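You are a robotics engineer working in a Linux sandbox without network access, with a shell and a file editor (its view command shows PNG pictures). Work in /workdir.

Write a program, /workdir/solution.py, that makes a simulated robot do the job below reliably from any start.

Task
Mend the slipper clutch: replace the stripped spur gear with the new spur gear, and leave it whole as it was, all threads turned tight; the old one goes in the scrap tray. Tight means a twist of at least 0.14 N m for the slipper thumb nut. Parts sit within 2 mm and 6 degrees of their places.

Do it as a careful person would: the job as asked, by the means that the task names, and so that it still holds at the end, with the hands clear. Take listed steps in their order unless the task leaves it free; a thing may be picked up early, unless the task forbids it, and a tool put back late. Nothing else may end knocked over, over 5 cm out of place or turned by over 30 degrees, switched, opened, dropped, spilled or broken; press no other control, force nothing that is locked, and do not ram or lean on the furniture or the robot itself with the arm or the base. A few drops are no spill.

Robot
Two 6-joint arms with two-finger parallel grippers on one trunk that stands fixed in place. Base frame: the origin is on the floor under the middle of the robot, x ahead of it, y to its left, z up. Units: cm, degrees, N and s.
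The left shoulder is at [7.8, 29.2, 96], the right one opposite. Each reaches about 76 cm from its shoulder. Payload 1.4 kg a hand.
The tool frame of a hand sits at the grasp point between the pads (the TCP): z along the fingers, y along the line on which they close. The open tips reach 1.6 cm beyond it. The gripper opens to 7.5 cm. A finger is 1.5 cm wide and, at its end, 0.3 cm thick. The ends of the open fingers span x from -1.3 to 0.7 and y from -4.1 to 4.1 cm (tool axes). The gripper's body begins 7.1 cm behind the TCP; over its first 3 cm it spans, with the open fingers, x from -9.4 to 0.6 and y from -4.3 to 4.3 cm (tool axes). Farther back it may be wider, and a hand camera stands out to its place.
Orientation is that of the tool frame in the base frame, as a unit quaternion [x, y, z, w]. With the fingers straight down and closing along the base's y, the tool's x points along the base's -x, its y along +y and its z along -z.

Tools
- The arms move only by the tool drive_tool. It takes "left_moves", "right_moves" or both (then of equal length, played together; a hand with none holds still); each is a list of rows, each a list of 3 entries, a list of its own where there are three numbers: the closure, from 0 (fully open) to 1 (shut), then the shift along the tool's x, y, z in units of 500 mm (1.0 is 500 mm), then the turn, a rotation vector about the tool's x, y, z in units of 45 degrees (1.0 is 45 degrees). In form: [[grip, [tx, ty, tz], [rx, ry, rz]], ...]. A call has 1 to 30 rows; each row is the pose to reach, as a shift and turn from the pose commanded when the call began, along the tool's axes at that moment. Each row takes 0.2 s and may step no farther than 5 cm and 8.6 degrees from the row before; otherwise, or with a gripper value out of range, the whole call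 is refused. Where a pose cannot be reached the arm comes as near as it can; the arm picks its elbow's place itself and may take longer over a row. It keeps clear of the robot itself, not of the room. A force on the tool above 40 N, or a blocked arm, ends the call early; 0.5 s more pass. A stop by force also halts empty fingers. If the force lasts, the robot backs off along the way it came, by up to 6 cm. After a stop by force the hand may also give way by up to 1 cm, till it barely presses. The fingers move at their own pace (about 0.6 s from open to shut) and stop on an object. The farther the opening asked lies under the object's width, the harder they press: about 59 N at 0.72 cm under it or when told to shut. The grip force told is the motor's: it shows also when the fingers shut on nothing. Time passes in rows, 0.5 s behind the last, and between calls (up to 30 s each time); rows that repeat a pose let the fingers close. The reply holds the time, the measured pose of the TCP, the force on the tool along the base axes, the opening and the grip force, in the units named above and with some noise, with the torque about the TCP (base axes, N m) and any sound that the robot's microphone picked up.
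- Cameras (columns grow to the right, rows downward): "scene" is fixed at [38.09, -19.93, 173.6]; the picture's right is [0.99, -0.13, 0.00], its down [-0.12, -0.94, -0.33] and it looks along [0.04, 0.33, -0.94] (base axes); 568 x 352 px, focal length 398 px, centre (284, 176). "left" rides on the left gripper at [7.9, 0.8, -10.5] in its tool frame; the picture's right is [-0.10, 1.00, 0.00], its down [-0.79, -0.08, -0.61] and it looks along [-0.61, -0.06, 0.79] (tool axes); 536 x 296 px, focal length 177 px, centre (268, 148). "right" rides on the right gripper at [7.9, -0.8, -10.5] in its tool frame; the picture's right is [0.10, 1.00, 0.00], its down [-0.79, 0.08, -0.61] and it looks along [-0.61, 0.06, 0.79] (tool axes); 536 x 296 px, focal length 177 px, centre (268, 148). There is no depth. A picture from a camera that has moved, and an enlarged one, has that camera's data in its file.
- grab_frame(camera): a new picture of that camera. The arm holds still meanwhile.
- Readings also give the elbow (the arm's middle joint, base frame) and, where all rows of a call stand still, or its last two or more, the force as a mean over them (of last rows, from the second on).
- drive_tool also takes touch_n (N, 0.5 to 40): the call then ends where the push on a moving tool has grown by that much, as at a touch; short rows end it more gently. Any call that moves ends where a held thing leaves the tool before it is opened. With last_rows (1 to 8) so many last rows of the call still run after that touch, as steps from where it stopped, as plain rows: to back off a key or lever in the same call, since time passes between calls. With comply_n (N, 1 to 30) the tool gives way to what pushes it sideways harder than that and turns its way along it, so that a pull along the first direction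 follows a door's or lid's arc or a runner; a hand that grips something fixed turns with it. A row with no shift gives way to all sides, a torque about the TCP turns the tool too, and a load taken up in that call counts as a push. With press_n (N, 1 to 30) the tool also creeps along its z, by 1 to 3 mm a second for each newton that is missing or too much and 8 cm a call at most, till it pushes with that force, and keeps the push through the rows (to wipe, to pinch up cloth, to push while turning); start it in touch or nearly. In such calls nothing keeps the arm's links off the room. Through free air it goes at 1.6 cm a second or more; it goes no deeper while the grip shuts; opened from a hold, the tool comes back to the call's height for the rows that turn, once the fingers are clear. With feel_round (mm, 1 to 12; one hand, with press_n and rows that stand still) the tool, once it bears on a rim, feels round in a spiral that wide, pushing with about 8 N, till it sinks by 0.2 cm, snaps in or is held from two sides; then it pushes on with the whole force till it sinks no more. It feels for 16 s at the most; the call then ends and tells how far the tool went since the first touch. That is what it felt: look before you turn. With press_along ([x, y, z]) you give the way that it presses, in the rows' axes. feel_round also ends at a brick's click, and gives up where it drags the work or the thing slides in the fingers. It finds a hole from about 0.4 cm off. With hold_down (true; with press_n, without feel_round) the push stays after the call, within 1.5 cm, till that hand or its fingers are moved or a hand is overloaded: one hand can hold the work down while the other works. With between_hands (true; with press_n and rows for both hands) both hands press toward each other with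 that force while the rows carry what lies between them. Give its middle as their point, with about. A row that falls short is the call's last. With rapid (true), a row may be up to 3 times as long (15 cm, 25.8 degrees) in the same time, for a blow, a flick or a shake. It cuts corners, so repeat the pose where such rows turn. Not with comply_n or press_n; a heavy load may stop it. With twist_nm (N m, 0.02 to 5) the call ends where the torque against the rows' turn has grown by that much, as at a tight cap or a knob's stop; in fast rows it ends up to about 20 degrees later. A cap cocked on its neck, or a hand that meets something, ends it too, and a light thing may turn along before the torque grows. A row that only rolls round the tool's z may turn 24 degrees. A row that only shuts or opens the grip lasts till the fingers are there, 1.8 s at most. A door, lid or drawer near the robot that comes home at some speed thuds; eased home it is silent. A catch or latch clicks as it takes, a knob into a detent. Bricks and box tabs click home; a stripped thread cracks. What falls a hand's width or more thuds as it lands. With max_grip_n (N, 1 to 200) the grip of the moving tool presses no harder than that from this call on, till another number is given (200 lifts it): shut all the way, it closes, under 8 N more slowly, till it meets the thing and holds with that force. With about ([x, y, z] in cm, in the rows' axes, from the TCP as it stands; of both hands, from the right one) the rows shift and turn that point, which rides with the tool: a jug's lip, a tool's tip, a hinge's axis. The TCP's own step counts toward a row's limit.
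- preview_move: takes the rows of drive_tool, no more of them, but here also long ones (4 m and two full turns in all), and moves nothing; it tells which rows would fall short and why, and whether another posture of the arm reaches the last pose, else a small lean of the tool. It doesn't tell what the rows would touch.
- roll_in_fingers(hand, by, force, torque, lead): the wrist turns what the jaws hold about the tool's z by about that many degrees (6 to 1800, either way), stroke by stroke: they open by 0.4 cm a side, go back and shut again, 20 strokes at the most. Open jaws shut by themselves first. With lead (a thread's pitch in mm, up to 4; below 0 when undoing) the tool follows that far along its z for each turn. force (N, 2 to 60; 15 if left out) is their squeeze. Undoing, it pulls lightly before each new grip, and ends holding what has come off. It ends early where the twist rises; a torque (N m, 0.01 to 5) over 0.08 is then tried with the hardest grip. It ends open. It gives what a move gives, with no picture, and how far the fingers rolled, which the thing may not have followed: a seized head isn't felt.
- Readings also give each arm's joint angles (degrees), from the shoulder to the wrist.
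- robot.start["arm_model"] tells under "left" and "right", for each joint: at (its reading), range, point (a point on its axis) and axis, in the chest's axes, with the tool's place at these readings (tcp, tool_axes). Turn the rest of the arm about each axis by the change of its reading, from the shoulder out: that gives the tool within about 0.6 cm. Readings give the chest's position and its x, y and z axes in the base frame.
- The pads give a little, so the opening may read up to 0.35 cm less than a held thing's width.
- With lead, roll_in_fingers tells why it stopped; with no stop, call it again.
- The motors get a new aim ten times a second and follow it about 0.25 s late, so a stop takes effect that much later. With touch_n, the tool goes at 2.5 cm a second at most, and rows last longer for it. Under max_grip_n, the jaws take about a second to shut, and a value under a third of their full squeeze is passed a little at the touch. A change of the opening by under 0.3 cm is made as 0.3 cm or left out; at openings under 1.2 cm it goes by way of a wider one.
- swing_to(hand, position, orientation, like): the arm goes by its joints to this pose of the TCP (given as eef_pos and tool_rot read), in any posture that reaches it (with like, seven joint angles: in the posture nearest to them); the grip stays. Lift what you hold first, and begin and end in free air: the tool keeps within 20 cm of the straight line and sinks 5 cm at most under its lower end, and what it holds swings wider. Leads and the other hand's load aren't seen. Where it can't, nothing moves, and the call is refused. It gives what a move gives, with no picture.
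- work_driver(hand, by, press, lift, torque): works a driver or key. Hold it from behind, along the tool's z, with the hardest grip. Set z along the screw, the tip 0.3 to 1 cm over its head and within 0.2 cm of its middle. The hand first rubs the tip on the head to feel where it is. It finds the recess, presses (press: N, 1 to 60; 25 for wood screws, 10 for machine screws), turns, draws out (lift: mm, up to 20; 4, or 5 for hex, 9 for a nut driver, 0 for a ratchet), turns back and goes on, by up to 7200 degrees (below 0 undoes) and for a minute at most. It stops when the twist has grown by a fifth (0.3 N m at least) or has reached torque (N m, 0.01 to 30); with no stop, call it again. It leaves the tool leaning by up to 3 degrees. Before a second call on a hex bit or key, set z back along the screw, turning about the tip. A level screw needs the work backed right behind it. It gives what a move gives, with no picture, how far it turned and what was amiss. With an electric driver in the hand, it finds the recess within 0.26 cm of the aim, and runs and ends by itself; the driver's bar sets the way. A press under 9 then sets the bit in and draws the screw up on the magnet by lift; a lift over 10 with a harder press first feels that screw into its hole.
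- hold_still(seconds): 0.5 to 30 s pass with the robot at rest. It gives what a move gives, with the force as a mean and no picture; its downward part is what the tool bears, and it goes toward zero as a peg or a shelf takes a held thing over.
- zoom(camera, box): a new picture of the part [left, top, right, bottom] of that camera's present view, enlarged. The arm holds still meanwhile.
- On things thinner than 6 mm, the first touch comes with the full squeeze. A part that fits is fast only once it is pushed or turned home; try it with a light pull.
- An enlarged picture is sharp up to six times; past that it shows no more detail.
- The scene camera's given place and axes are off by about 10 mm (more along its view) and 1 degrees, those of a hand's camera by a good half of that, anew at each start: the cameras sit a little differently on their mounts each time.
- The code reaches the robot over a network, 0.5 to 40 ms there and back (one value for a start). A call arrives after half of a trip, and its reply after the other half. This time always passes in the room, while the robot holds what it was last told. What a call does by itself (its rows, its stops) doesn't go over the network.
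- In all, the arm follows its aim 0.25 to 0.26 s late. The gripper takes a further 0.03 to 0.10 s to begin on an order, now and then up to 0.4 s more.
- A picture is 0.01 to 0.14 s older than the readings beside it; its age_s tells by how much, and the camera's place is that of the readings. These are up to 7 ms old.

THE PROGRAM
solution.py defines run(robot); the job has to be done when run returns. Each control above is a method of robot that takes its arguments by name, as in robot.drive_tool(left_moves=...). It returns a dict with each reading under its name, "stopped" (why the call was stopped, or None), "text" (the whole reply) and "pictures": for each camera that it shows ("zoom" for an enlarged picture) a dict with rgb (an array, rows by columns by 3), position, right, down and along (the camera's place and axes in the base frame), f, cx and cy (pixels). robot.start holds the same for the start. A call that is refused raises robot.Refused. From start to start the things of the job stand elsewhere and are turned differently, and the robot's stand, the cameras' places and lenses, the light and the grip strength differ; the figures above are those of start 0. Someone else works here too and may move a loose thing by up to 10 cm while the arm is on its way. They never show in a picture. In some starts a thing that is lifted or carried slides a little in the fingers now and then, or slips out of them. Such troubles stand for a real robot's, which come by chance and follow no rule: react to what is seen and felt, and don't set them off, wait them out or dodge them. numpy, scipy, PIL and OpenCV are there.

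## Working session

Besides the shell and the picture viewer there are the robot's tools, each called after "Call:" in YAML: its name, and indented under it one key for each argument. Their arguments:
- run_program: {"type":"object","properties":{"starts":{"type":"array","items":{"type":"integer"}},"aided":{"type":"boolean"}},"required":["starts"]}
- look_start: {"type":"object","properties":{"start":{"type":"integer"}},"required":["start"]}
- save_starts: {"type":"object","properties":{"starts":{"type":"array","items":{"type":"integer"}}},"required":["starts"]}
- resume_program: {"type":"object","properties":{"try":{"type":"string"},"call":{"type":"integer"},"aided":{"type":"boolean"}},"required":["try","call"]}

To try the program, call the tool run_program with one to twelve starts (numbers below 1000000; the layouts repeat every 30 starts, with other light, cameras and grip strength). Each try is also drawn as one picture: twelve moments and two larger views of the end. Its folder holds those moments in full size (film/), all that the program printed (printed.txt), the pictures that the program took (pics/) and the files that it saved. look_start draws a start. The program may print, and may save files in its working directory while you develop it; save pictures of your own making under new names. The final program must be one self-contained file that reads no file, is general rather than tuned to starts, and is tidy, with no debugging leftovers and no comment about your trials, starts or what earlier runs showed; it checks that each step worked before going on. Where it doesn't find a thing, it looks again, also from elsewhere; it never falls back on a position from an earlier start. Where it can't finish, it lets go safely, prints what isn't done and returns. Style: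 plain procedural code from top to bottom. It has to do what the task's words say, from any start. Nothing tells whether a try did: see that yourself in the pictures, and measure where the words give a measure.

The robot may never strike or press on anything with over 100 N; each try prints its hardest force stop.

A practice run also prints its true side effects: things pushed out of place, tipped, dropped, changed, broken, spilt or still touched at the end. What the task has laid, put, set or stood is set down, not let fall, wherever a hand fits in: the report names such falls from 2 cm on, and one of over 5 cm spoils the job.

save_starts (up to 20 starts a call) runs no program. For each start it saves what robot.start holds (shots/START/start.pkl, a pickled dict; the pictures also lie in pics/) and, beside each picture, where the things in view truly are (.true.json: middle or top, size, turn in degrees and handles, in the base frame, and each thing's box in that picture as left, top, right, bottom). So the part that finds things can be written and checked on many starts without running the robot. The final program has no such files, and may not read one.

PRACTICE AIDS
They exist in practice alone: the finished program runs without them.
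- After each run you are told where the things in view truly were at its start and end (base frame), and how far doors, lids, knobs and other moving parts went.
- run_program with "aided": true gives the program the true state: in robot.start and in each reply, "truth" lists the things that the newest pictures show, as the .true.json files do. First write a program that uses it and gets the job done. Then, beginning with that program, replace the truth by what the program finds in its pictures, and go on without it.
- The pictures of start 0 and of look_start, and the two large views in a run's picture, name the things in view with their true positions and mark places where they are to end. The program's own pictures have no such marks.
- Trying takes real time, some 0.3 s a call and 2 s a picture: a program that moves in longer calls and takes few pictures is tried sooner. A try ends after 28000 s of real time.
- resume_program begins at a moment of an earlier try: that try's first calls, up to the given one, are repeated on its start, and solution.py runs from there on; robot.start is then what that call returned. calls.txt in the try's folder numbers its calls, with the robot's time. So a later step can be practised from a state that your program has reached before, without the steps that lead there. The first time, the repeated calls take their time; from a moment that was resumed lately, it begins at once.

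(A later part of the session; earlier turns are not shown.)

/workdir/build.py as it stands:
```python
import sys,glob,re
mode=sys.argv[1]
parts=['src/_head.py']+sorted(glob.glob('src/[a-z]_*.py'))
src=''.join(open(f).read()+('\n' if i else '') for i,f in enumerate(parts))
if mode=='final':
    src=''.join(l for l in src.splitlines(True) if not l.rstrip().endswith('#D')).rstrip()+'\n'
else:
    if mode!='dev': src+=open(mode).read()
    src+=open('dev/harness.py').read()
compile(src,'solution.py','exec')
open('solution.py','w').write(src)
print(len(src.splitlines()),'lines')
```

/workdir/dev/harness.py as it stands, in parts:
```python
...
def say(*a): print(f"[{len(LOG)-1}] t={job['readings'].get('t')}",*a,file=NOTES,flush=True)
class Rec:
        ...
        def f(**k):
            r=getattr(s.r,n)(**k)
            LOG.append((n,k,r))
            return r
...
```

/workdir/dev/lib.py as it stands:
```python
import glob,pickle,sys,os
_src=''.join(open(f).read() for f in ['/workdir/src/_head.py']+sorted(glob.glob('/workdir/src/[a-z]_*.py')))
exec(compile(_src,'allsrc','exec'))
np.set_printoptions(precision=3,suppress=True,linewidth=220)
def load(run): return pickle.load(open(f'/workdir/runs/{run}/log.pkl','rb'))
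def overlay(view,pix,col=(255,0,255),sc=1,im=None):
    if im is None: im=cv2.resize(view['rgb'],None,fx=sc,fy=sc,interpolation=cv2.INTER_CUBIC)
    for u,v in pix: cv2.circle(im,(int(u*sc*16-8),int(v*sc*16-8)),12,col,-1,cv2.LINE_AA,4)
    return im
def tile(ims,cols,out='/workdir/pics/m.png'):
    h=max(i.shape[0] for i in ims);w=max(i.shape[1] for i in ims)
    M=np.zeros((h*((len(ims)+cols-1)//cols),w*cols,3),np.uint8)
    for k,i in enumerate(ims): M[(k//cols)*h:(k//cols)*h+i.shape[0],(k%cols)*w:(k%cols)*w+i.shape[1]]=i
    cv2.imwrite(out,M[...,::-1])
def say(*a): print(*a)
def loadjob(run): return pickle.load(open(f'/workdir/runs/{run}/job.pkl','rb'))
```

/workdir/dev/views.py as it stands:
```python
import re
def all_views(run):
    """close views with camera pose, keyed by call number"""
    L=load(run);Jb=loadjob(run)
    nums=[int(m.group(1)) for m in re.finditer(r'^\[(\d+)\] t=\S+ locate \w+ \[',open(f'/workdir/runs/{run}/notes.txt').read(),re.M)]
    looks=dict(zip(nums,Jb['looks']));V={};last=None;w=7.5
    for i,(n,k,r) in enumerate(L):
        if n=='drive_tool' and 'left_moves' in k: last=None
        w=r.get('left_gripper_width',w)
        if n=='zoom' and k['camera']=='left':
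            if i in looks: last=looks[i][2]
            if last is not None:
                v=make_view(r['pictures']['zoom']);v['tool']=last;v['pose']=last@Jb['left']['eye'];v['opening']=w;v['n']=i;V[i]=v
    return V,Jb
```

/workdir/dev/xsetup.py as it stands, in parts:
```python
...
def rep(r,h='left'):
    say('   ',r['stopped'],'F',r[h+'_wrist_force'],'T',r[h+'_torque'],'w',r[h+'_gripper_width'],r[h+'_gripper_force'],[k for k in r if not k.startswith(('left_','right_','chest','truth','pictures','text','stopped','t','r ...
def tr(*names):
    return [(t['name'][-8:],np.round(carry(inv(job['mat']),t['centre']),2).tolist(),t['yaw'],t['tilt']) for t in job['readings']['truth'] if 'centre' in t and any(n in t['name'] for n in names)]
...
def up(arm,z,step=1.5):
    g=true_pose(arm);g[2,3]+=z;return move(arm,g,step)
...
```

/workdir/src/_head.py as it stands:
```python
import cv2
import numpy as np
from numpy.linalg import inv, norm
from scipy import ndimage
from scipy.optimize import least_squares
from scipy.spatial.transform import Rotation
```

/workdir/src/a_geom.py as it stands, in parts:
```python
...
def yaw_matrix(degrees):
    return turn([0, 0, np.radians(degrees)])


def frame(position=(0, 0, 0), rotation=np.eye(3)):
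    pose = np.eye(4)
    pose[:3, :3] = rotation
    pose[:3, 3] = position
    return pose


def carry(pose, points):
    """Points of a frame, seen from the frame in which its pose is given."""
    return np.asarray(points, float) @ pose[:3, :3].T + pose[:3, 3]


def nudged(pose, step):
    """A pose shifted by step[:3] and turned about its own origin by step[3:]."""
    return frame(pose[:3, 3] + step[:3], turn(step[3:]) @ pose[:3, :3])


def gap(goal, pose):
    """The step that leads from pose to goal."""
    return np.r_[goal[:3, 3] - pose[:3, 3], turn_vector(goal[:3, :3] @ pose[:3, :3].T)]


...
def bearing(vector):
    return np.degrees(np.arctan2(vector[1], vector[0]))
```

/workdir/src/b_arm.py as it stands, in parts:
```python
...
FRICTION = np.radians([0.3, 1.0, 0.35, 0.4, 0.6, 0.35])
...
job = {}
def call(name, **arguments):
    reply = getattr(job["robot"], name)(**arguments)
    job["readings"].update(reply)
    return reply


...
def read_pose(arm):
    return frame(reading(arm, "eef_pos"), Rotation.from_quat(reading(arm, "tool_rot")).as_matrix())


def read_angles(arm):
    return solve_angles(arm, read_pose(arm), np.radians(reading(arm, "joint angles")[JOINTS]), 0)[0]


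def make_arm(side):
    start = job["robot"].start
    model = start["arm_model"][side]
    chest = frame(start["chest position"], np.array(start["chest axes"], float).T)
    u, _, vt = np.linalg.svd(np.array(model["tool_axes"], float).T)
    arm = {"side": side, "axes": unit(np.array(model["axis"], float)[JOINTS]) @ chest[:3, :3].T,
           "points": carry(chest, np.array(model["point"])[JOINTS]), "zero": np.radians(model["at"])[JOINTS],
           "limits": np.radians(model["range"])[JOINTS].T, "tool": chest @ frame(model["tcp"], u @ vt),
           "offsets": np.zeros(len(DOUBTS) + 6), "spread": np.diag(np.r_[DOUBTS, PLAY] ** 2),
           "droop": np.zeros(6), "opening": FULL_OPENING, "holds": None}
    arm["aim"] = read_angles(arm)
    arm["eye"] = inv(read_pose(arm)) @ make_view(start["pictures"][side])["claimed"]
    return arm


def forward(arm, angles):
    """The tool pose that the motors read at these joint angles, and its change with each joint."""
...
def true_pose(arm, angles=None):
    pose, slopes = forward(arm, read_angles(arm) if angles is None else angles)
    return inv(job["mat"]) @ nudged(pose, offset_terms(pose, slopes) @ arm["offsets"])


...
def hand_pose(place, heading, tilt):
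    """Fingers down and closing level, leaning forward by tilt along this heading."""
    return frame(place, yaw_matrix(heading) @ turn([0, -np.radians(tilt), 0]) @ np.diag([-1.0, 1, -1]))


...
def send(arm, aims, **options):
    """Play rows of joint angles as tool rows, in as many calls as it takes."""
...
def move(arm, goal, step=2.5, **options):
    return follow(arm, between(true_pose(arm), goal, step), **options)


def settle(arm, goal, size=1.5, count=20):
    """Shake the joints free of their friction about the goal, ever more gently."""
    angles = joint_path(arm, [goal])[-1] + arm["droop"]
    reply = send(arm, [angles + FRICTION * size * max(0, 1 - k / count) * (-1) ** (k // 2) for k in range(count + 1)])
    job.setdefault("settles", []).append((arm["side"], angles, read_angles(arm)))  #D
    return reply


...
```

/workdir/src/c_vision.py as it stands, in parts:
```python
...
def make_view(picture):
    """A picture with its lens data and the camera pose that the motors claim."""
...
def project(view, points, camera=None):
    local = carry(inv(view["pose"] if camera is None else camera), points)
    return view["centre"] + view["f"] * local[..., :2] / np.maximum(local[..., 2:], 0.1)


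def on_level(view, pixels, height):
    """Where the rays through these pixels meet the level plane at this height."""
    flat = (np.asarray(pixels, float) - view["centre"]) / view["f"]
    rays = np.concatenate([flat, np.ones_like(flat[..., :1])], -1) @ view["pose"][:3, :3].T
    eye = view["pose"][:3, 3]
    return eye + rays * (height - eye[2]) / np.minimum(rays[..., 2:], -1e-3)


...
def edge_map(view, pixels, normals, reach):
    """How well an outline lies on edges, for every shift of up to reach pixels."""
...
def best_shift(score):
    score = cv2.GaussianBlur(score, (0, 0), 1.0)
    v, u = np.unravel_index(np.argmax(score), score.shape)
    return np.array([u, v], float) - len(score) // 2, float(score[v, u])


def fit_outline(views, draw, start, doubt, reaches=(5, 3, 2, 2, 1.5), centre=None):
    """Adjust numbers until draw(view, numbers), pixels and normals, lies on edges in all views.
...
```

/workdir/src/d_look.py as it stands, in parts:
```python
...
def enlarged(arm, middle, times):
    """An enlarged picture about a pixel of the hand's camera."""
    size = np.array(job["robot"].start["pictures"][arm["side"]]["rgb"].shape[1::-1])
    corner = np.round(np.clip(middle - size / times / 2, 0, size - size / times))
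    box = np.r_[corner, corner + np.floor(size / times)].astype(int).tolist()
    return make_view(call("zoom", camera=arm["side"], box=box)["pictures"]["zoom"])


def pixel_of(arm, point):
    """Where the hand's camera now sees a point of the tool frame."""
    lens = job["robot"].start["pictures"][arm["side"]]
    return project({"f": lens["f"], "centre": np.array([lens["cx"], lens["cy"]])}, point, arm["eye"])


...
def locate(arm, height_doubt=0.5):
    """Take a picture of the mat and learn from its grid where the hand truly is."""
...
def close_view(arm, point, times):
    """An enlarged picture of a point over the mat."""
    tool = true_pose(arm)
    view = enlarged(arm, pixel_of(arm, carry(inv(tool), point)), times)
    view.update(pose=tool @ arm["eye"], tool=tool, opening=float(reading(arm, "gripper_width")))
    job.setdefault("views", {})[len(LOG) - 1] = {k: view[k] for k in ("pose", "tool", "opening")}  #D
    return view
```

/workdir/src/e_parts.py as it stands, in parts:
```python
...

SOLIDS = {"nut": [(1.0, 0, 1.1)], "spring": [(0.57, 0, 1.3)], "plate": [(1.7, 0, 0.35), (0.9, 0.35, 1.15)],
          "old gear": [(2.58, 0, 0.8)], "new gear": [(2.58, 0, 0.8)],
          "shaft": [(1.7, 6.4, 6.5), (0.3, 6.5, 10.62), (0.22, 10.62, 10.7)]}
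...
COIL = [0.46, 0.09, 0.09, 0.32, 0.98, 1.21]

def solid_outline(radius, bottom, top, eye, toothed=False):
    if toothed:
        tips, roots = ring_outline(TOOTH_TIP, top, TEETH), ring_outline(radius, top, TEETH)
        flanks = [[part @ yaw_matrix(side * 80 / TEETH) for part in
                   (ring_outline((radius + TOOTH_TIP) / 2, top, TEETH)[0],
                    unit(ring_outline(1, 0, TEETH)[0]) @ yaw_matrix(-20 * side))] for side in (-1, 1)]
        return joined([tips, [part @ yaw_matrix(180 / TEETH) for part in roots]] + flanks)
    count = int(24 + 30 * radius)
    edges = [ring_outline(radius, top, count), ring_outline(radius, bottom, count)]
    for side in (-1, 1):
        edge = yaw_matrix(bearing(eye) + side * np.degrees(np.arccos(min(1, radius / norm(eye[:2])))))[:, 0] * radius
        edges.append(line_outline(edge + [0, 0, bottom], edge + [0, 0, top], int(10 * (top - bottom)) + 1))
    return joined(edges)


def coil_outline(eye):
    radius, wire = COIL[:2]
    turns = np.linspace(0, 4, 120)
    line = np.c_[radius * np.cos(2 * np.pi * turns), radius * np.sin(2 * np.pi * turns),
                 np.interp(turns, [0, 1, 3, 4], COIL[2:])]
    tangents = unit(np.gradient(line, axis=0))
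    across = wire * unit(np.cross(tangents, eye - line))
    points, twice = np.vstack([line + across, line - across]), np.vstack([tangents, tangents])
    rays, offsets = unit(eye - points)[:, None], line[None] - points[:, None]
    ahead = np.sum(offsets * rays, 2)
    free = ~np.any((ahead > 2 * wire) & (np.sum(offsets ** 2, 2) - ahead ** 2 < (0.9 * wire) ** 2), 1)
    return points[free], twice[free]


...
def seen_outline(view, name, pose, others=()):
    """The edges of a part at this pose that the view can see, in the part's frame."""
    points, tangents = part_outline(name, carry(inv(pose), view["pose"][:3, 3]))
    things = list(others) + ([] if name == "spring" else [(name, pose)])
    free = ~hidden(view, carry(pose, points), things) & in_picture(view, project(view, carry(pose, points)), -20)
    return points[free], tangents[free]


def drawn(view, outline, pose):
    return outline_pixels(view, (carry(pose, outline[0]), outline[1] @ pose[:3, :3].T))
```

View /workdir/pics/m.png

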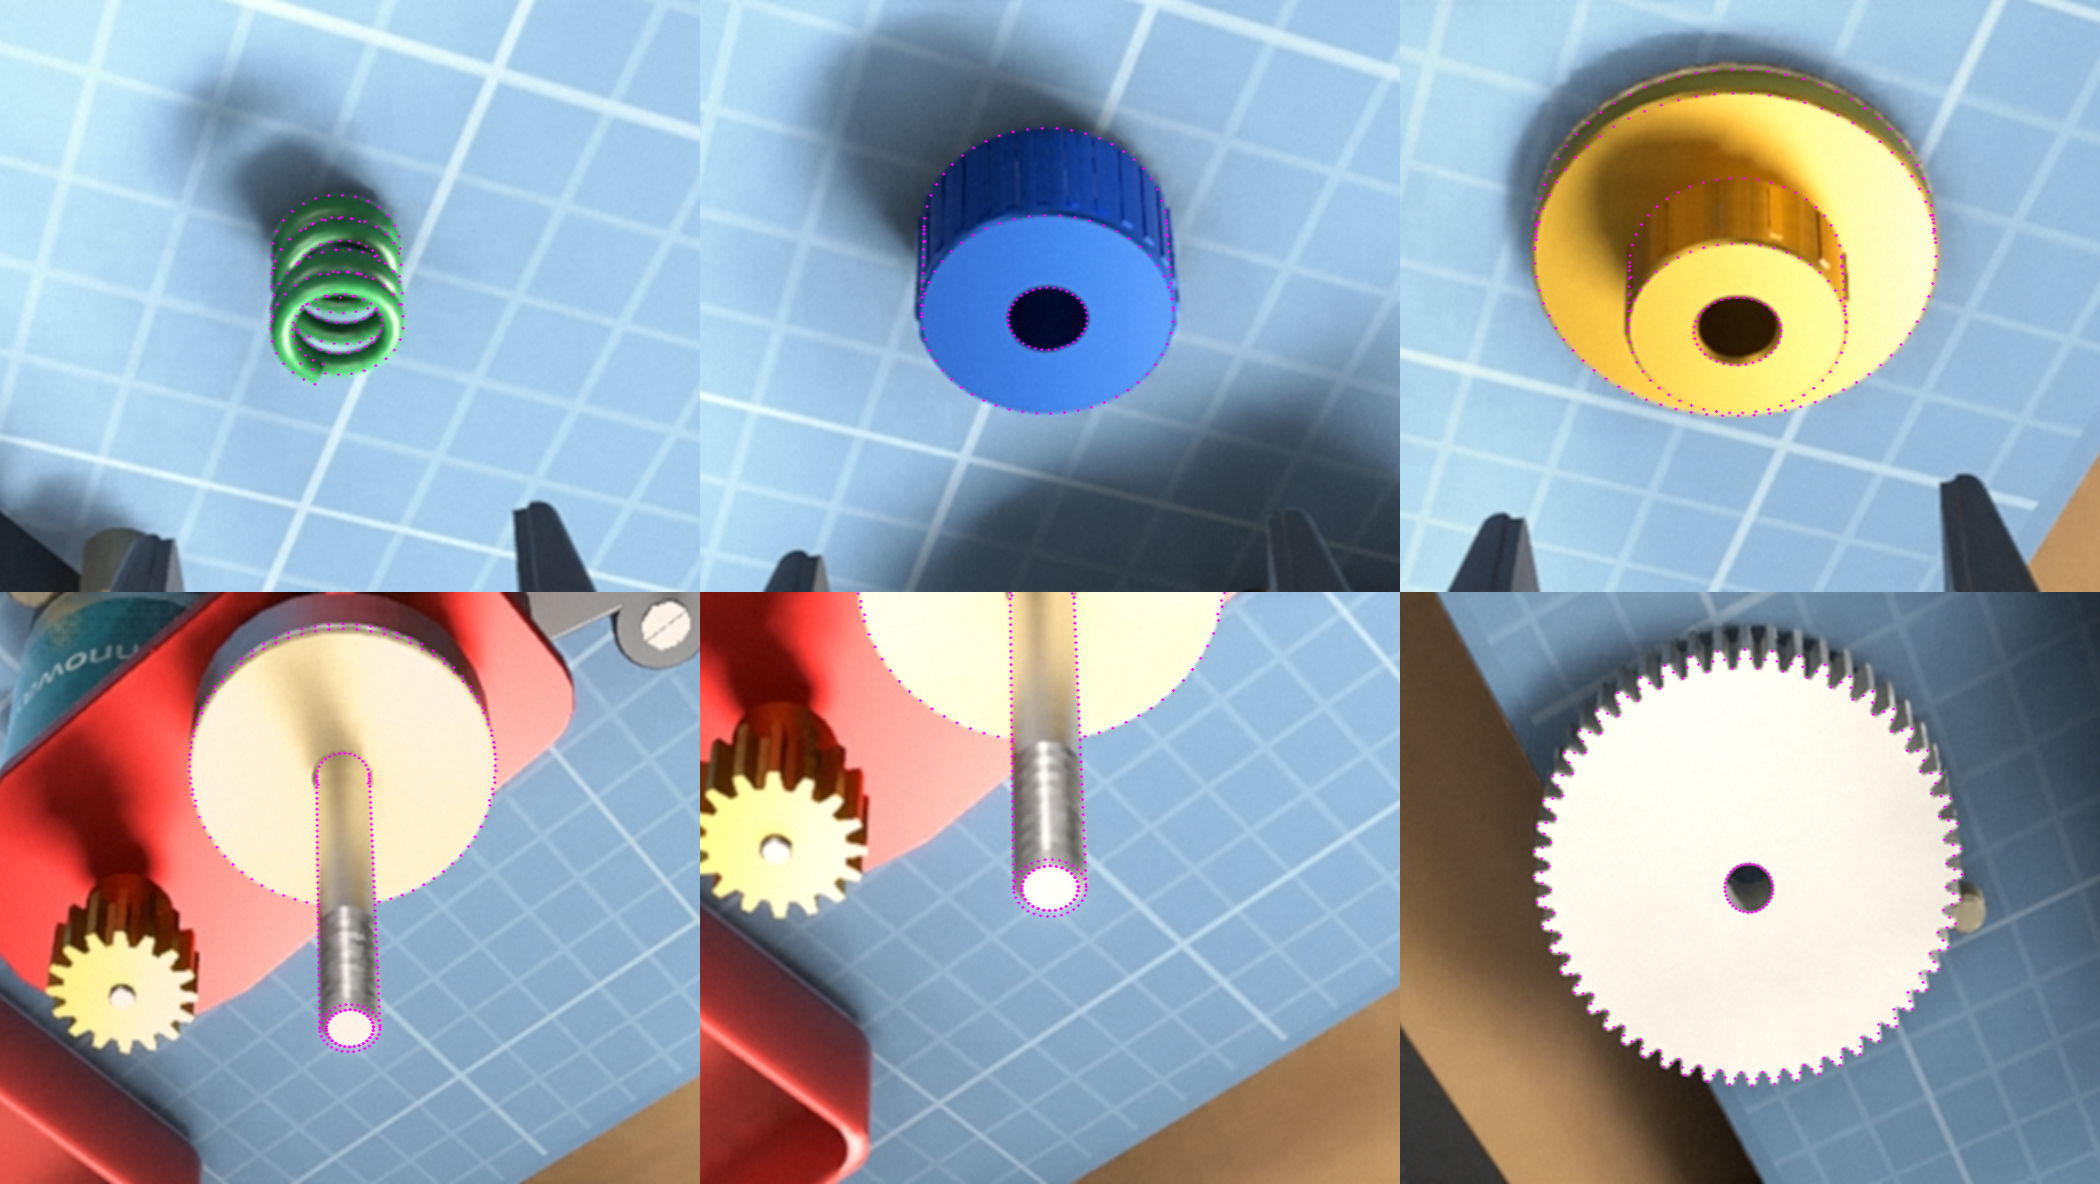

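```bash
cd /workdir; python3 - <<'E'
s=open('/workdir/src/e_parts.py').read()
a=s.index('SOLIDS = ');b=s.index('def solid_outline')
s=s[:a]+'''SOLIDS = {"nut": [(1.02, 0, 1.1)], "spring": [(0.55, 0, 1.3)], "plate": [(1.69, 0, 0.33), (0.89, 0.33, 1.14)],
          "old gear": [(2.59, 0, 0.81)], "new gear": [(2.59, 0, 0.81)],
          "shaft": [(1.7, 6.4, 6.5), (0.295, 6.5, 10.64), (0.225, 10.64, 10.71)]}
BORES = {"nut": 0.32, "plate": 0.35, "old gear": 0.315, "new gear": 0.315}
SPINS = {"spring": np.arange(0, 360, 30), "old gear": np.arange(0, 6.6, 1.67), "new gear": np.arange(0, 6.6, 1.67)}
TEETH, TOOTH_TIP = 54, 2.8


'''+s[b:]
s=s.replace('radius, wire = COIL[:2]','radius, wire = 0.455, 0.087').replace('COIL[2:]','[0.08, 0.255, 1.045, 1.22]')
s+='''

def refine_part(view, name, pose, doubt, others=(), prior=None, reaches=(5, 3, 2, 2)):
    """Fit a part's pose to the edges near it. Returns it, and the share of its outline that was found."""
    outline = seen_outline(view, name, pose, others)
    if len(outline[0]) < 25:
        return pose, 0.0
    centre = np.zeros(6) if prior is None else gap(prior, pose) * [1, 1, 1, 1, 1, 0]
    step, share = fit_outline([view], lambda _, numbers: drawn(view, outline, nudged(pose, numbers)),
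                              np.zeros(6), doubt, reaches, centre)
    return nudged(pose, step), share


def search_part(view, name, poses, reach, others=(), level=True):
    """Shift each of these poses across the view to where it fits best; the best come first."""
    found = []
    for pose in poses:
        outline = seen_outline(view, name, pose, others)
        if len(outline[0]) < 25:
            continue
        shift, score = best_shift(edge_map(view, *drawn(view, outline, pose), reach))
        top = carry(pose, [0, 0, SOLIDS[name][-1][2]])
        if level:
            moved = on_level(view, project(view, top) + shift, top[2]) - top
        else:
            moved = view["pose"][:3, :2] @ shift * carry(inv(view["pose"]), top)[2] / view["f"]
        found.append((score, frame(moved) @ pose))
    return [pose for _, pose in sorted(found, key=lambda each: -each[0])]


def spun(name, pose):
    return [pose @ frame(rotation=yaw_matrix(spin)) for spin in SPINS.get(name, [0])]


def fit_resting(view, name, place, reach=40, others=()):
    """The pose of an upright part that stands at about this place."""
    doubt = [1, 1, 0.003, 0.0005, 0.0005, 0.3 if name in SPINS else 1e-4]
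    fits = [refine_part(view, name, pose, doubt, others)
            for pose in search_part(view, name, spun(name, frame(place)), reach, others)[:2]]
    return max(fits, key=lambda fit: fit[1], default=(frame(place), 0.0))
'''
open('/workdir/src/e_parts.py','w').write(s)
E
cat > /tmp/a.py <<'E'
exec(open('dev/lib.py').read());exec(open('dev/views.py').read())
import time
V,Jb=all_views('014_start3')
ims=[]
S=frame([0,1,0])
for i,name,p,oth in [(108,'nut',[-12.5,-5,0],()),(11,'nut',[0,1,9.75],()),(14,'nut',[0,1,9.75],()),(17,'nut',[0,1,9.75],()),(134,'spring',[-13,4.5,0],()),(113,'spring',[0,1,8.45],[('shaft',S)]),(119,'spring',[0,1,8.45],[('shaft',S)]),(160,'plate',[-7,9,0],()),(139,'plate',[0,1,7.3],[('shaft',S)]),(145,'plate',[0,1,7.3],[('shaft',S)]),(165,'old gear',[0,1,6.5],[('shaft',S)]),(171,'old gear',[0,1,6.5],[('shaft',S)]),(186,'old gear',[15.5,3,.4],()),(199,'new gear',[-2.2,-10.7,0],()),(202,'new gear',[-2.2,-10.7,0],()),(208,'new gear',[-2.2,-10.7,0],()),
   (194,'shaft',[0,1,0],()),(195,'shaft',[0,1,0],()),(165,'shaft',[0,1,0],[('old gear',frame([0,1,6.5]))]),(139,'shaft',[0,1,0],[('old gear',frame([0,1,6.5])),('plate',frame([0,1,7.3]))]),(145,'shaft',[0,1,0],[('old gear',frame([0,1,6.5])),('plate',frame([0,1,7.3]))]),(113,'shaft',[0,1,0],[('old gear',frame([0,1,6.5])),('plate',frame([0,1,7.3])),('spring',frame([0,1,8.45]))])]:
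    t=time.time();P,sh=fit_resting(V[i],name,p,40,oth);print(i,name,P[:3,3],round(bearing(P[:,0]),1),round(sh,2),round(time.time()-t,2))
# in hand
for i,name,j,p in [(96,'nut',96,[0,1,10.35]),(99,'nut',96,[0,1,10.35]),(103,'nut',96,[0,1,10.35]),(122,'spring',122,[0,1,8.45]),(125,'spring',122,[0,1,8.45]),(129,'spring',122,[0,1,8.45]),(148,'plate',148,[0,1,7.3]),(151,'plate',148,[0,1,7.3]),(155,'plate',148,[0,1,7.3]),(174,'old gear',174,[0,1,6.5]),(177,'old gear',174,[0,1,6.5]),(181,'old gear',174,[0,1,6.5]),(213,'new gear',208,[-2.3,-10.89,0])]:
    v=V[i];H=inv(V[j]['tool'])@frame(p);P=v['tool']@H
    fits=[refine_part(v,name,q,[.2,.2,.2,.05,.05,.3 if name in SPINS else 1e-4],prior=P) for q in search_part(v,name,spun(name,P),25,level=False)[:2]]
    Q,sh=max(fits,key=lambda f:f[1]);H2=inv(v['tool'])@Q;print(i,name,H[:3,3],H2[:3,3],np.degrees(H2[:2,2]-H[:2,2]),round(sh,2))
    ims.append(overlay(v,drawn(v,seen_outline(v,name,Q),Q)[0]))
tile(ims,4)
E
python3 /tmp/a.py
```

```text
108 nut [-12.687  -5.1     0.   ] 0.0 0.79 0.06
11 nut [-0.001  1.05   9.75 ] -0.0 0.77 0.04
14 nut [0.004 1.011 9.75 ] -0.0 0.7 0.04
17 nut [0.032 0.991 9.75 ] 0.0 0.74 0.04
134 spring [-13.095   4.303   0.   ] -0.2 0.8 0.46
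113 spring [0.03  1.015 8.45 ] 29.6 0.73 0.44
119 spring [0.004 0.998 8.45 ] -24.2 0.61 0.44
160 plate [-7.086  8.815 -0.001] 0.0 0.67 0.05
139 plate [0.044 1.03  7.3  ] -0.0 0.59 0.06
145 plate [0.067 1.016 7.3  ] 0.0 0.64 0.05
165 old gear [-0.006  0.971  6.5  ] 6.2 0.6 0.18
171 old gear [0.001 0.974 6.5  ] -0.4 0.49 0.2
186 old gear [15.279  2.896  0.399] 0.2 0.55 0.19
199 new gear [ -2.301 -10.893   0.001] 1.2 0.94 0.19
202 new gear [ -2.296 -10.895   0.001] 1.2 0.95 0.19
208 new gear [ -2.311 -10.892  -0.   ] 1.2 0.92 0.2
194 shaft [-0.014  0.968  0.   ] 0.0 0.73 0.06
195 shaft [-0.012  0.967 -0.   ] 0.0 0.66 0.05
165 shaft [0.001 0.978 0.   ] -0.0 0.51 0.05
139 shaft [-0.021  0.974  0.   ] 0.0 0.67 0.04
145 shaft [-0.024  0.969 -0.   ] 0.0 0.57 0.05
113 shaft [-0.018  0.979  0.   ] -0.0 0.63 0.05
96 nut [-0.115 -0.018  1.347] [-0.089  0.014  1.263] [ 0.511 -0.143] 1.0
99 nut [-0.115 -0.018  1.347] [-0.129  0.008  1.311] [ 0.79  -0.078] 0.98
103 nut [-0.115 -0.018  1.347] [-0.12   0.014  1.304] [ 0.364 -0.171] 0.92
122 spring [ 0.094 -0.033  1.77 ] [0.089 0.003 1.713] [0.719 0.306] 0.47
125 spring [ 0.094 -0.033  1.77 ] [0.073 0.019 1.729] [ 0.417 -0.622] 0.76
129 spring [ 0.094 -0.033  1.77 ] [0.075 0.005 1.71 ] [0.095 0.507] 0.77
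148 plate [0.139 0.04  2.126] [0.125 0.018 2.068] [ 1.283 -0.39 ] 0.57
151 plate [0.139 0.04  2.126] [0.148 0.02  2.042] [-1.079 -0.594] 0.61
155 plate [0.139 0.04  2.126] [ 0.04  -0.009  2.19 ] [0.025 0.099] 0.7
174 old gear [0.072 0.051 1.433] [0.094 0.013 1.403] [-0.224 -0.071] 0.53
177 old gear [0.072 0.051 1.433] [0.076 0.013 1.427] [-0.073 -0.113] 0.69
181 old gear [0.072 0.051 1.433] [0.135 0.009 1.575] [-0.374  0.027] 0.69
213 new gear [0.091 0.238 1.76 ] [0.319 0.011 1.673] [-0.28   0.883] 0.94
```

```bash
cd /workdir; python3 - <<'E'
s=open('/workdir/src/d_look.py').read()
s=s.replace('''    size = np.array(job["robot"].start["pictures"][arm["side"]]["rgb"].shape[1::-1])
''','''    size = np.array(arm["lens"]["rgb"].shape[1::-1])
''')
s=s.replace('''    lens = job["robot"].start["pictures"][arm["side"]]
    return project({"f": lens["f"], "centre": np.array([lens["cx"], lens["cy"]])}, point, arm["eye"])''','''    return project(arm["lens"], point, arm["eye"])''')
open('/workdir/src/d_look.py','w').write(s)
s=open('/workdir/src/b_arm.py').read()
s=s.replace('''    arm["eye"] = inv(read_pose(arm)) @ make_view(start["pictures"][side])["claimed"]''','''    arm["lens"] = make_view(start["pictures"][side])
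    arm["eye"] = inv(read_pose(arm)) @ arm["lens"]["claimed"]''')
open('/workdir/src/b_arm.py','w').write(s)
E
cat >> dev/xsetup.py <<'E'
def restore(robot,run):
    import pickle
    job.update(pickle.load(open(f'/workdir/runs/{run}/job.pkl','rb')));job['robot']=robot
    for s in ('left','right'):
        if 'lens' not in job[s]: job[s]['lens']=make_view(pickle.load(open('/workdir/shots/3/start.pkl','rb'))['pictures'][s])
    for k in ('moves','looks','settles','views'): job.pop(k,None)
    return job['left'],job['right']
def point_slopes(arm,point):
    pose,sl=forward(arm,read_angles(arm))
    return job['mat'][:3,:3].T@(sl[:3]+np.cross(sl[3:].T,pose[:3,:3]@point).T)
def relax(arm): send(arm,[read_angles(arm)+arm['droop']])
def nudge_wrist(arm,d):
    """d: wanted change of joints (6), only 3 and 5 used"""
    goal=read_angles(arm)+d;base=arm['aim'].copy()
    lead=arm.setdefault('lead',FRICTION.copy())
    for k in range(4):
        miss=goal-read_angles(arm)
        todo=(np.abs(miss)>np.radians([9,9,9,.05,9,.15]))
        if not todo.any(): break
        rows=[]
        for back in (-1.0,-1.0,-.6,-.3,0):
            a=base.copy();a[todo]=(goal+np.radians(back)+np.where(back==-1,-FRICTION,lead))[todo];rows.append(a)
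        send(arm,rows)
        now=read_angles(arm);lead[todo]+=0.6*(goal-now)[todo]
        base[todo]=now[todo]
        say('   nudge',np.degrees(now-goal),np.degrees(lead[[3,5]]))
    send(arm,[base])
E
cat > dev/x4.py <<'E'
def run(robot):
    L,R=restore(robot,'014_start3');Z=np.array([0,0,1.]);t=15
    H=frame([0.319,0.011,1.673],true_pose(L)[:3,:3].T)
    def hand():
        v=close_view(L,carry(true_pose(L)@H,[0,0,.6]),4);P=v['tool']@H
        fits=[refine_part(v,'new gear',q,[.2,.2,.2,.05,.05,.3],prior=P) for q in search_part(v,'new gear',spun('new gear',P),25,level=False)[:2]]
        Q,sh=max(fits,key=lambda f:f[1]);H[:]=inv(v['tool'])@Q;say('hand',H[:3,3],sh,'tilt',np.degrees(Q[:2,2]))
    locate(L);hand()
    def at(p): 
        g=hand_pose([0,0,0],0,t);g[:3,3]=p-g[:3,:3]@H[:3,3];return g
    for mode,off in (('J2',(0,0)),('J2',(0.06,0)),('J2',(0,0.1)),('J2',(-0.15,0)),('feel',(0,0.2)),('dither',(0.2,0))):
        move(L,at(np.array([0,1,13.5])));locate(L)
        P,sh=fit_resting(close_view(L,[0,1,8],4),'shaft',[0,1,0],30,[('new gear',true_pose(L)@H)]);say('shaft',P[:3,3],sh)
        S=P[:3,3]+10.7*Z;goal=S+[off[0],off[1],0]
        move(L,at(S+0.45*Z),1);relax(L)
        for k in range(4):
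            locate(L)
            miss=goal-carry(true_pose(L),H[:3,3]);A=point_slopes(L,H[:3,3]);x=np.linalg.solve(A[:,[1,3,5]],miss);side=A[:,[3,5]]@x[1:]
            say(mode,off,'miss',miss,'side',side,np.degrees(x))
            if norm(side)<0.03: break
            nudge_wrist(L,np.array([0,0,0,x[1],0,x[2]]))
        q=read_angles(L);per=1/A[2,1]
        if mode=='J2':
            rows=[]
            for s in np.linspace(0,1,6)[1:]:
                a=L['aim'].copy();a[1]=q[1]+s*(x[0]-0.5*per)+np.radians(.8);rows.append(a)
            r=send(L,rows)
        if mode=='dither':
            g=at(goal-0.4*Z);r=settle(L,g)
        if mode=='feel':
            move(L,at(goal-0.05*Z),.2)
            r=call('drive_tool',left_moves=[[1,[0,0,0],[0,0,0]]]*3,press_n=6,feel_round=4,press_along=(-true_pose(L)[2,:3]).tolist());say(r['text'][:900])
            L['aim']=read_angles(L)
        rep(r);say('dq',np.degrees(read_angles(L)-q));locate(L);say('==> at',carry(true_pose(L),H[:3,3])-S,tr('new','trans'));hand()
        up(L,2,0.8)
E
cat dev/xsetup.py dev/x4.py > /tmp/x.py; python3 build.py /tmp/x.py
```

```text
788 lines
```

Call:
resume_program:
  try: "runs/014_start3"
  call: 213
  aided: true

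```text
start 3: the program ran to its end; ended at 505 s after 167 calls; force stops 0; side effects: slipper spur is still touched; picture: runs/015_start3/film.png
truly, at the start (base frame, cm): new spur gear middle [31.5, 10.0, 77.0], turned -51.0 degrees; outer slipper plate middle [41.5, 16.8, 84.5], turned -45.0 degrees; slipper thumb nut middle [41.5, 16.8, 86.9], turned -45.0 degrees; stripped spur gear middle [41.5, 16.8, 83.5], turned -45.0 degrees; scrap tray top [53.5, 7.6, 77.0], turned -45.0 degrees; transmission middle [39.8, 18.5, 81.9], turned -45.0 degrees; repair board middle [40.8, 16.1, 76.2], turned -45.0 degrees; slipper leaflet middle [62.9, 37.4, 88.3], turned -52.0 degrees; scrap tray middle [53.5, 7.6, 77.8], turned -45.0 degrees
truly, at the end (base frame, cm): inner slipper plate middle [41.5, 16.7, 82.7], turned -45.0 degrees; new spur gear middle [41.8, 16.8, 88.2], turned -32.0 degrees; outer slipper plate middle [42.0, 27.3, 77.2], turned -46.0 degrees; slipper thumb nut middle [28.2, 21.4, 77.1], turned 1.0 degrees; stripped spur gear middle [53.7, 7.2, 77.4], turned -51.0 degrees; scrap tray top [53.5, 7.6, 77.0], turned -45.0 degrees; transmission middle [39.8, 18.4, 81.9], turned -45.0 degrees; repair board middle [40.8, 16.0, 76.2], turned -45.0 degrees; scrap tray middle [53.5, 7.6, 77.8], turned -45.0 degrees; slipper leaflet middle [62.9, 37.4, 88.3], turned -52.0 degrees
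```

```bash
cd /workdir; grep -v -E 'locate|^(right_|chest|left_)' runs/015*/notes.txt | cut -c1-250
```

```text
[2] t=324.2 hand [0.321 0.011 1.671] 0.9279279279279279 tilt [1.178 0.518]
[5] t=325.6 shaft [-0.023  0.987  0.   ] 0.7766990291262136
[8] t=328.0 J2 (0, 0) miss [ 0.249  0.068 -0.728] side [0.396 0.133 0.052] [ 1.249 -0.951  0.495]
[9] t=329.6    nudge [ 0.131 -0.043 -0.17   0.546 -0.019 -0.004] [0.072 0.353]
[10] t=331.1    nudge [ 0.053  0.054 -0.44   0.375 -0.018  0.044] [-0.153  0.353]
[11] t=332.7    nudge [ 0.181  0.085 -0.584  0.373  0.009  0.065] [-0.377  0.353]
[12] t=334.2    nudge [ 0.125  0.043 -0.535  0.246  0.01   0.124] [-0.525  0.353]
[14] t=334.9 J2 (0, 0) miss [-0.232 -0.089 -0.923] side [-0.068 -0.017 -0.01 ] [ 1.44   0.162 -0.157]
[15] t=336.6    nudge [ 0.068 -0.066  0.101  0.042  0.138  0.231] [-0.55   0.214]
[16] t=338.1    nudge [ 0.071  0.095 -0.111  0.797  0.092 -0.01 ] [-0.55  0.22]
[17] t=339.6    nudge [ 0.019  0.098 -0.195  0.058 -0.012  0.063] [-0.585  0.22 ]
[18] t=341.1    nudge [-0.002  0.092 -0.108  0.081 -0.007  0.144] [-0.633  0.22 ]
[20] t=341.9 J2 (0, 0) miss [-0.196 -0.059 -0.954] side [-0.025  0.016 -0.003] [ 1.503  0.055 -0.32 ]
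[21] t=343.5     None F [-0.9, 0.4, -0.4] T [0.02, 0.07, -0.01] w 5.2 16.3 []
[21] t=343.5 dq [ 0.036  2.342 -0.102 -0.03  -0.03  -0.059]
[22] t=343.5 ==> at [-0.032 -0.042 -0.347] [('pur gear', [0.07, 0.92, 10.7], -30.0, 3), ('smission', [-2.33, 0.92, 5.3], -45.0, 0)]
[23] t=343.5 hand [0.323 0.013 1.665] 0.9321266968325792 tilt [2.575 1.383]
[27] t=346.2 shaft [0.002 0.982 0.   ] 0.6898954703832753
[30] t=348.6 J2 (0.06, 0) miss [ 0.083  0.135 -0.585] side [0.201 0.186 0.028] [ 0.974 -0.496 -1.17 ]
[31] t=350.2    nudge [ 0.174 -0.004 -0.227 -0.023  0.197 -0.048] [-0.619  0.248]
[33] t=351.0 J2 (0.06, 0) miss [-0.176 -0.041 -0.69 ] side [-0.048  0.015 -0.006] [ 1.079  0.113 -0.432]
[34] t=352.6    nudge [ 0.147 -0.112  0.055 -0.382  0.043 -0.186] [-0.39  0.36]
[35] t=354.2    nudge [ 0.174 -0.066 -0.015 -0.131  0.073 -0.025] [-0.311  0.375]
[36] t=355.7    nudge [ 0.16  -0.08   0.021 -0.277  0.085  0.073] [-0.145  0.375]
[37] t=357.2    nudge [ 0.219 -0.098  0.074  0.379  0.192 -0.026] [-0.372  0.375]
[39] t=357.9 J2 (0.06, 0) miss [ 0.038  0.039 -0.695] side [0.174 0.098 0.024] [ 1.141 -0.42  -0.273]
[40] t=359.5    nudge [-0.035  0.041  0.007  0.26  -0.034  0.098] [-0.528  0.316]
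[41] t=361.1    nudge [ 0.006 -0.003 -0.061 -0.114 -0.014  0.226] [-0.46   0.316]
[42] t=362.6    nudge [ 0.039 -0.066  0.023 -0.117 -0.057 -0.102] [-0.39   0.378]
[43] t=364.1    nudge [-0.043  0.041 -0.123 -0.068 -0.056 -0.034] [-0.349  0.378]
[45] t=364.9 J2 (0.06, 0) miss [ 0.095  0.037 -0.707] side [0.234 0.097 0.031] [ 1.174 -0.563  0.056]
[46] t=366.5    nudge [ 0.087  0.097 -0.104 -0.021  0.019  0.015] [-0.337  0.378]
[48] t=368.8     None F [-1.7, 0.9, -0.6] T [0.0, 0.04, 0.02] w 5.2 16.3 []
[48] t=368.8 dq [ 0.007  2.398 -0.167 -0.486 -0.003 -0.103]
[49] t=368.8 ==> at [-0.065 -0.03  -0.609] [('pur gear', [0.07, 0.92, 10.5], -33.0, 3), ('smission', [-2.33, 0.92, 5.3], -45.0, 0)]
[50] t=368.8 hand [0.326 0.014 1.661] 0.9140271493212669 tilt [3.111 0.987]
[54] t=371.4 shaft [0.039 0.974 0.   ] 0.6964980544747081
[57] t=373.8 J2 (0, 0.1) miss [ 0.192  0.157 -0.562] side [0.308 0.209 0.04 ] [ 0.96  -0.753 -0.854]
[58] t=375.4    nudge [ 0.06   0.108 -0.426  0.305  0.079 -0.24 ] [-0.52   0.522]
[59] t=377.0    nudge [ 0.081  0.121 -0.483  0.1    0.142  0.15 ] [-0.58   0.432]
[60] t=378.6    nudge [ 0.161  0.065 -0.358 -0.323  0.033  0.115] [-0.386  0.362]
[61] t=380.1    nudge [ 0.124  0.058 -0.43   0.004  0.143  0.09 ] [-0.388  0.362]
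[63] t=380.8 J2 (0, 0.1) miss [-0.243 -0.115 -0.717] side [-0.113 -0.058 -0.017] [1.102 0.274 0.091]
[64] t=382.4    nudge [ 0.252  0.042  0.038 -0.368  0.149 -0.119] [-0.167  0.362]
[65] t=383.9    nudge [ 0.053  0.098 -0.116 -0.023 -0.002 -0.158] [-0.154  0.362]
[66] t=385.5    nudge [ 0.124  0.054 -0.055  0.523  0.01  -0.116] [-0.154  0.432]
[67] t=387.0    nudge [ 0.124  0.038 -0.006  0.262  0.013 -0.106] [-0.311  0.432]
[69] t=387.7 J2 (0, 0.1) miss [ 0.022 -0.016 -0.695] side [0.156 0.044 0.02 ] [ 1.134 -0.375  0.304]
[70] t=389.3    nudge [ 0.122  0.161 -0.328  0.283  0.092  0.184] [-0.481  0.322]
[71] t=390.9    nudge [ 0.037  0.127 -0.262 -0.076 -0.079 -0.116] [-0.435  0.391]
[72] t=392.4    nudge [ 0.022  0.132 -0.292 -0.047  0.029 -0.149] [-0.407  0.391]
[74] t=393.1 J2 (0, 0.1) miss [-0.237 -0.137 -0.77 ] side [-0.096 -0.074 -0.013] [1.199 0.235 0.375]
[75] t=394.7    nudge [ 0.032 -0.017  0.044 -0.045 -0.046  0.06 ] [-0.38   0.356]
[77] t=396.9     None F [-4.8, 1.4, 2.8] T [0.01, -0.02, 0.05] w 5.2 16.5 []
[77] t=396.9 dq [-0.047  1.498 -0.331  0.341 -0.131 -0.024]
[78] t=396.9 ==> at [-0.453 -0.101  0.052] [('pur gear', [-0.28, 0.85, 11.1], -31.0, 4), ('smission', [-2.33, 0.92, 5.3], -45.0, 0)]
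[79] t=396.9 hand [0.309 0.009 1.676] 0.9276018099547512 tilt [3.136 1.665]
[83] t=399.8 shaft [0.003 0.991 0.   ] 0.6492537313432836
[86] t=402.2 J2 (-0.15, 0) miss [ 0.08   0.072 -0.603] side [0.201 0.125 0.027] [ 1.006 -0.489 -0.439]
[87] t=403.9    nudge [-0.046  0.05  -0.478  0.249  0.163 -0.005] [-0.53   0.359]
[88] t=405.4    nudge [-0.027 -0.011 -0.38  -0.249  0.038 -0.094] [-0.38   0.359]
[89] t=406.9    nudge [ 0.013 -0.024 -0.411 -0.198  0.036 -0.162] [-0.261  0.359]
[90] t=408.5    nudge [ 0.084  0.069 -0.47  -0.035  0.082  0.108] [-0.24   0.294]
[92] t=409.2 J2 (-0.15, 0) miss [-0.364 -0.157 -0.797] side [-0.224 -0.094 -0.033] [ 1.204  0.541 -0.056]
[93] t=410.8    nudge [ 0.118  0.037 -0.095  0.43   0.03   0.165] [-0.498  0.294]
[94] t=412.3    nudge [ 0.211 -0.014 -0.031  0.054  0.165  0.214] [-0.531  0.165]
[95] t=413.9    nudge [ 0.145 -0.005 -0.054 -0.019  0.095 -0.204] [-0.52   0.287]
[96] t=415.4    nudge [ 0.172  0.024 -0.083  0.686  0.09  -0.278] [-0.52   0.454]
[98] t=416.1 J2 (-0.15, 0) miss [ 0.096  0.03  -0.777] side [0.248 0.097 0.031] [ 1.291 -0.596  0.148]
[99] t=417.7    nudge [ 0.003  0.031 -0.056  0.153 -0.003 -0.163] [-0.611  0.454]
[100] t=419.3    nudge [ 0.062 -0.064  0.11  -0.046  0.054  0.152] [-0.584  0.363]
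[101] t=420.8    nudge [-0.063 -0.01  -0.004  0.353 -0.088  0.139] [-0.584  0.279]
[102] t=422.3    nudge [-0.06   0.06  -0.058  0.007 -0.094  0.052] [-0.588  0.279]
[104] t=423.1 J2 (-0.15, 0) miss [-0.16  -0.055 -0.783] side [-0.016  0.008 -0.002] [ 1.238  0.036 -0.181]
[105] t=424.7     None F [-4.0, 0.7, 2.9] T [-0.03, -0.05, -0.05] w 5.2 15.9 []
[105] t=424.7 dq [-0.09   1.471 -0.025  0.544 -0.176 -0.298]
[106] t=424.7 ==> at [-0.34  -0.099  0.019] [('pur gear', [-0.28, 0.85, 11.1], -32.0, 2), ('smission', [-2.33, 0.92, 5.3], -45.0, 0)]
[107] t=424.7 hand [0.308 0.01  1.66 ] 0.9178082191780822 tilt [1.638 1.47 ]
[111] t=427.4 shaft [0.001 0.981 0.   ] 0.7
[114] t=429.9 feel (0, 0.2) miss [ 0.122  0.292 -0.471] side [0.22  0.336 0.034] [ 0.806 -0.564 -2.835]
[115] t=431.5    nudge [ 0.206  0.109 -0.378 -0.321  0.187  0.118] [-0.395  0.208]
[116] t=433.0    nudge [ 0.093  0.069 -0.655  0.006  0.039  0.028] [-0.398  0.208]
[118] t=433.7 feel (0, 0.2) miss [-0.308 -0.116 -0.724] side [-0.18  -0.06  -0.028] [ 1.094  0.434 -0.229]
[119] t=435.3    nudge [ 0.019  0.089 -0.144 -0.031 -0.034 -0.023] [-0.38   0.222]
[121] t=436.2 feel (0, 0.2) miss [-0.197 -0.076 -0.721] side [-0.065 -0.019 -0.01 ] [ 1.121  0.157 -0.121]
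[122] t=437.8    nudge [-0.137  0.019  0.036  0.041 -0.167 -0.11 ] [-0.405  0.222]
[124] t=438.5 feel (0, 0.2) miss [-0.003  0.012 -0.705] side [0.133 0.072 0.019] [ 1.148 -0.32  -0.16 ]
[125] t=440.1    nudge [-0.018 -0.021  0.068 -0.171 -0.072 -0.234] [-0.302  0.363]
[126] t=441.6    nudge [ 0.119  0.115 -0.193 -0.185  0.122  0.138] [-0.191  0.28 ]
[127] t=443.1    nudge [ 0.152 -0.018 -0.015  0.12   0.118  0.047] [-0.263  0.28 ]
[128] t=444.7    nudge [ 0.155  0.04  -0.1    0.034  0.119  0.056] [-0.284  0.28 ]
[131] t=464.6 t: 464.6
left joints allow a turn about the tool's z of: [100.0, -140.0]
the left tool went since the first touch: [-0.02, 0.03, -0.05]
[131] t=464.6     None F [-5.6, 1.6, 7.5] T [-0.04, 0.07, -0.03] w 5.2 15.7 []
[131] t=464.6 dq [-1.358 -2.985  6.756 -8.171 -2.306  2.588]
[132] t=464.6 ==> at [ 0.389  0.136 -0.012] [('pur gear', [0.42, 1.13, 11.1], -32.0, 1), ('smission', [-2.33, 0.92, 5.3], -45.0, 0)]
[133] t=464.6 hand [ 0.284 -0.012  1.697] 0.47297297297297297 tilt [-3.126  1.623]
[137] t=467.4 shaft [0.047 1.024 0.   ] 0.5466666666666666
[140] t=469.6 dither (0.2, 0) miss [ 1.079 -0.35   0.017] side [ 1.097 -0.342  0.101] [ 0.136 -2.51   9.966]
[141] t=471.4    nudge [-0.092  0.101  0.089 -0.571  0.756 -0.938] [0.059 0.842]
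[142] t=472.9    nudge [ 0.009  0.324 -0.178 -0.304  0.981 -0.257] [0.241 0.997]
[143] t=474.5    nudge [-0.104  0.25  -0.082 -0.452  0.86  -0.235] [0.512 1.138]
[144] t=476.0    nudge [ 0.067  0.23  -0.1   -0.44   0.948  0.146] [0.777 1.05 ]
[146] t=476.7 dither (0.2, 0) miss [-0.03  -0.535  0.052] side [-0.047 -0.542 -0.026] [-0.123  0.395  5.901]
[147] t=478.4    nudge [-0.135 -0.065  0.107 -0.724  0.687 -0.279] [1.211 1.218]
[148] t=479.9    nudge [-0.213 -0.047  0.083 -0.709  0.703 -0.108] [1.636 1.283]
[149] t=481.4    nudge [-0.121 -0.041  0.092 -0.704  0.767 -0.506] [2.059 1.283]
[150] t=483.0    nudge [-0.132  0.024 -0.03  -0.559  0.713 -0.032] [2.394 1.302]
[152] t=483.7 dither (0.2, 0) miss [-0.087 -0.497  0.054] side [-0.105 -0.505 -0.032] [-0.134  0.6    5.106]
[153] t=485.3    nudge [-0.151 -0.016  0.009 -0.531  0.458  0.111] [2.713 1.235]
[154] t=486.8    nudge [-0.204 -0.007 -0.005 -0.527  0.381 -0.293] [3.029 1.235]
[155] t=488.3    nudge [-0.164  0.056 -0.133 -0.277  0.171  0.027] [3.195 1.219]
[156] t=489.9    nudge [-0.183  0.116 -0.178 -0.046  0.052 -0.435] [3.223 1.219]
[158] t=490.8 dither (0.2, 0) miss [-0.118 -0.285  0.054] side [-0.134 -0.293 -0.026] [-0.126  0.54   2.575]
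[159] t=492.6    nudge [-0.122  0.087 -0.135 -0.093  0.181 -0.12 ] [3.278 1.29 ]
[160] t=494.1    nudge [-0.064  0.114 -0.134 -0.098  0.234 -0.547] [3.337 1.29 ]
[161] t=495.6    nudge [-0.067  0.156 -0.213 -0.063  0.309 -0.086] [3.375 1.342]
[162] t=497.2    nudge [-0.046  0.143 -0.172 -0.094  0.257 -0.418] [3.431 1.342]
[164] t=503.1     None F [-1.0, 1.2, 10.2] T [0.04, 0.19, -0.03] w 5.2 15.8 []
[164] t=503.1 dq [  1.019  -0.19    0.359  -0.235  -2.892 -22.726]
[165] t=503.1 ==> at [ 0.629  0.331 -0.066] [('pur gear', [0.71, 1.27, 11.1], -32.0, 1), ('smission', [-2.33, 0.92, 5.3], -45.0, 0)]
[166] t=503.1 hand [0.308 0.007 1.624] 0.9223744292237442 tilt [ 0.519 -0.645]
```

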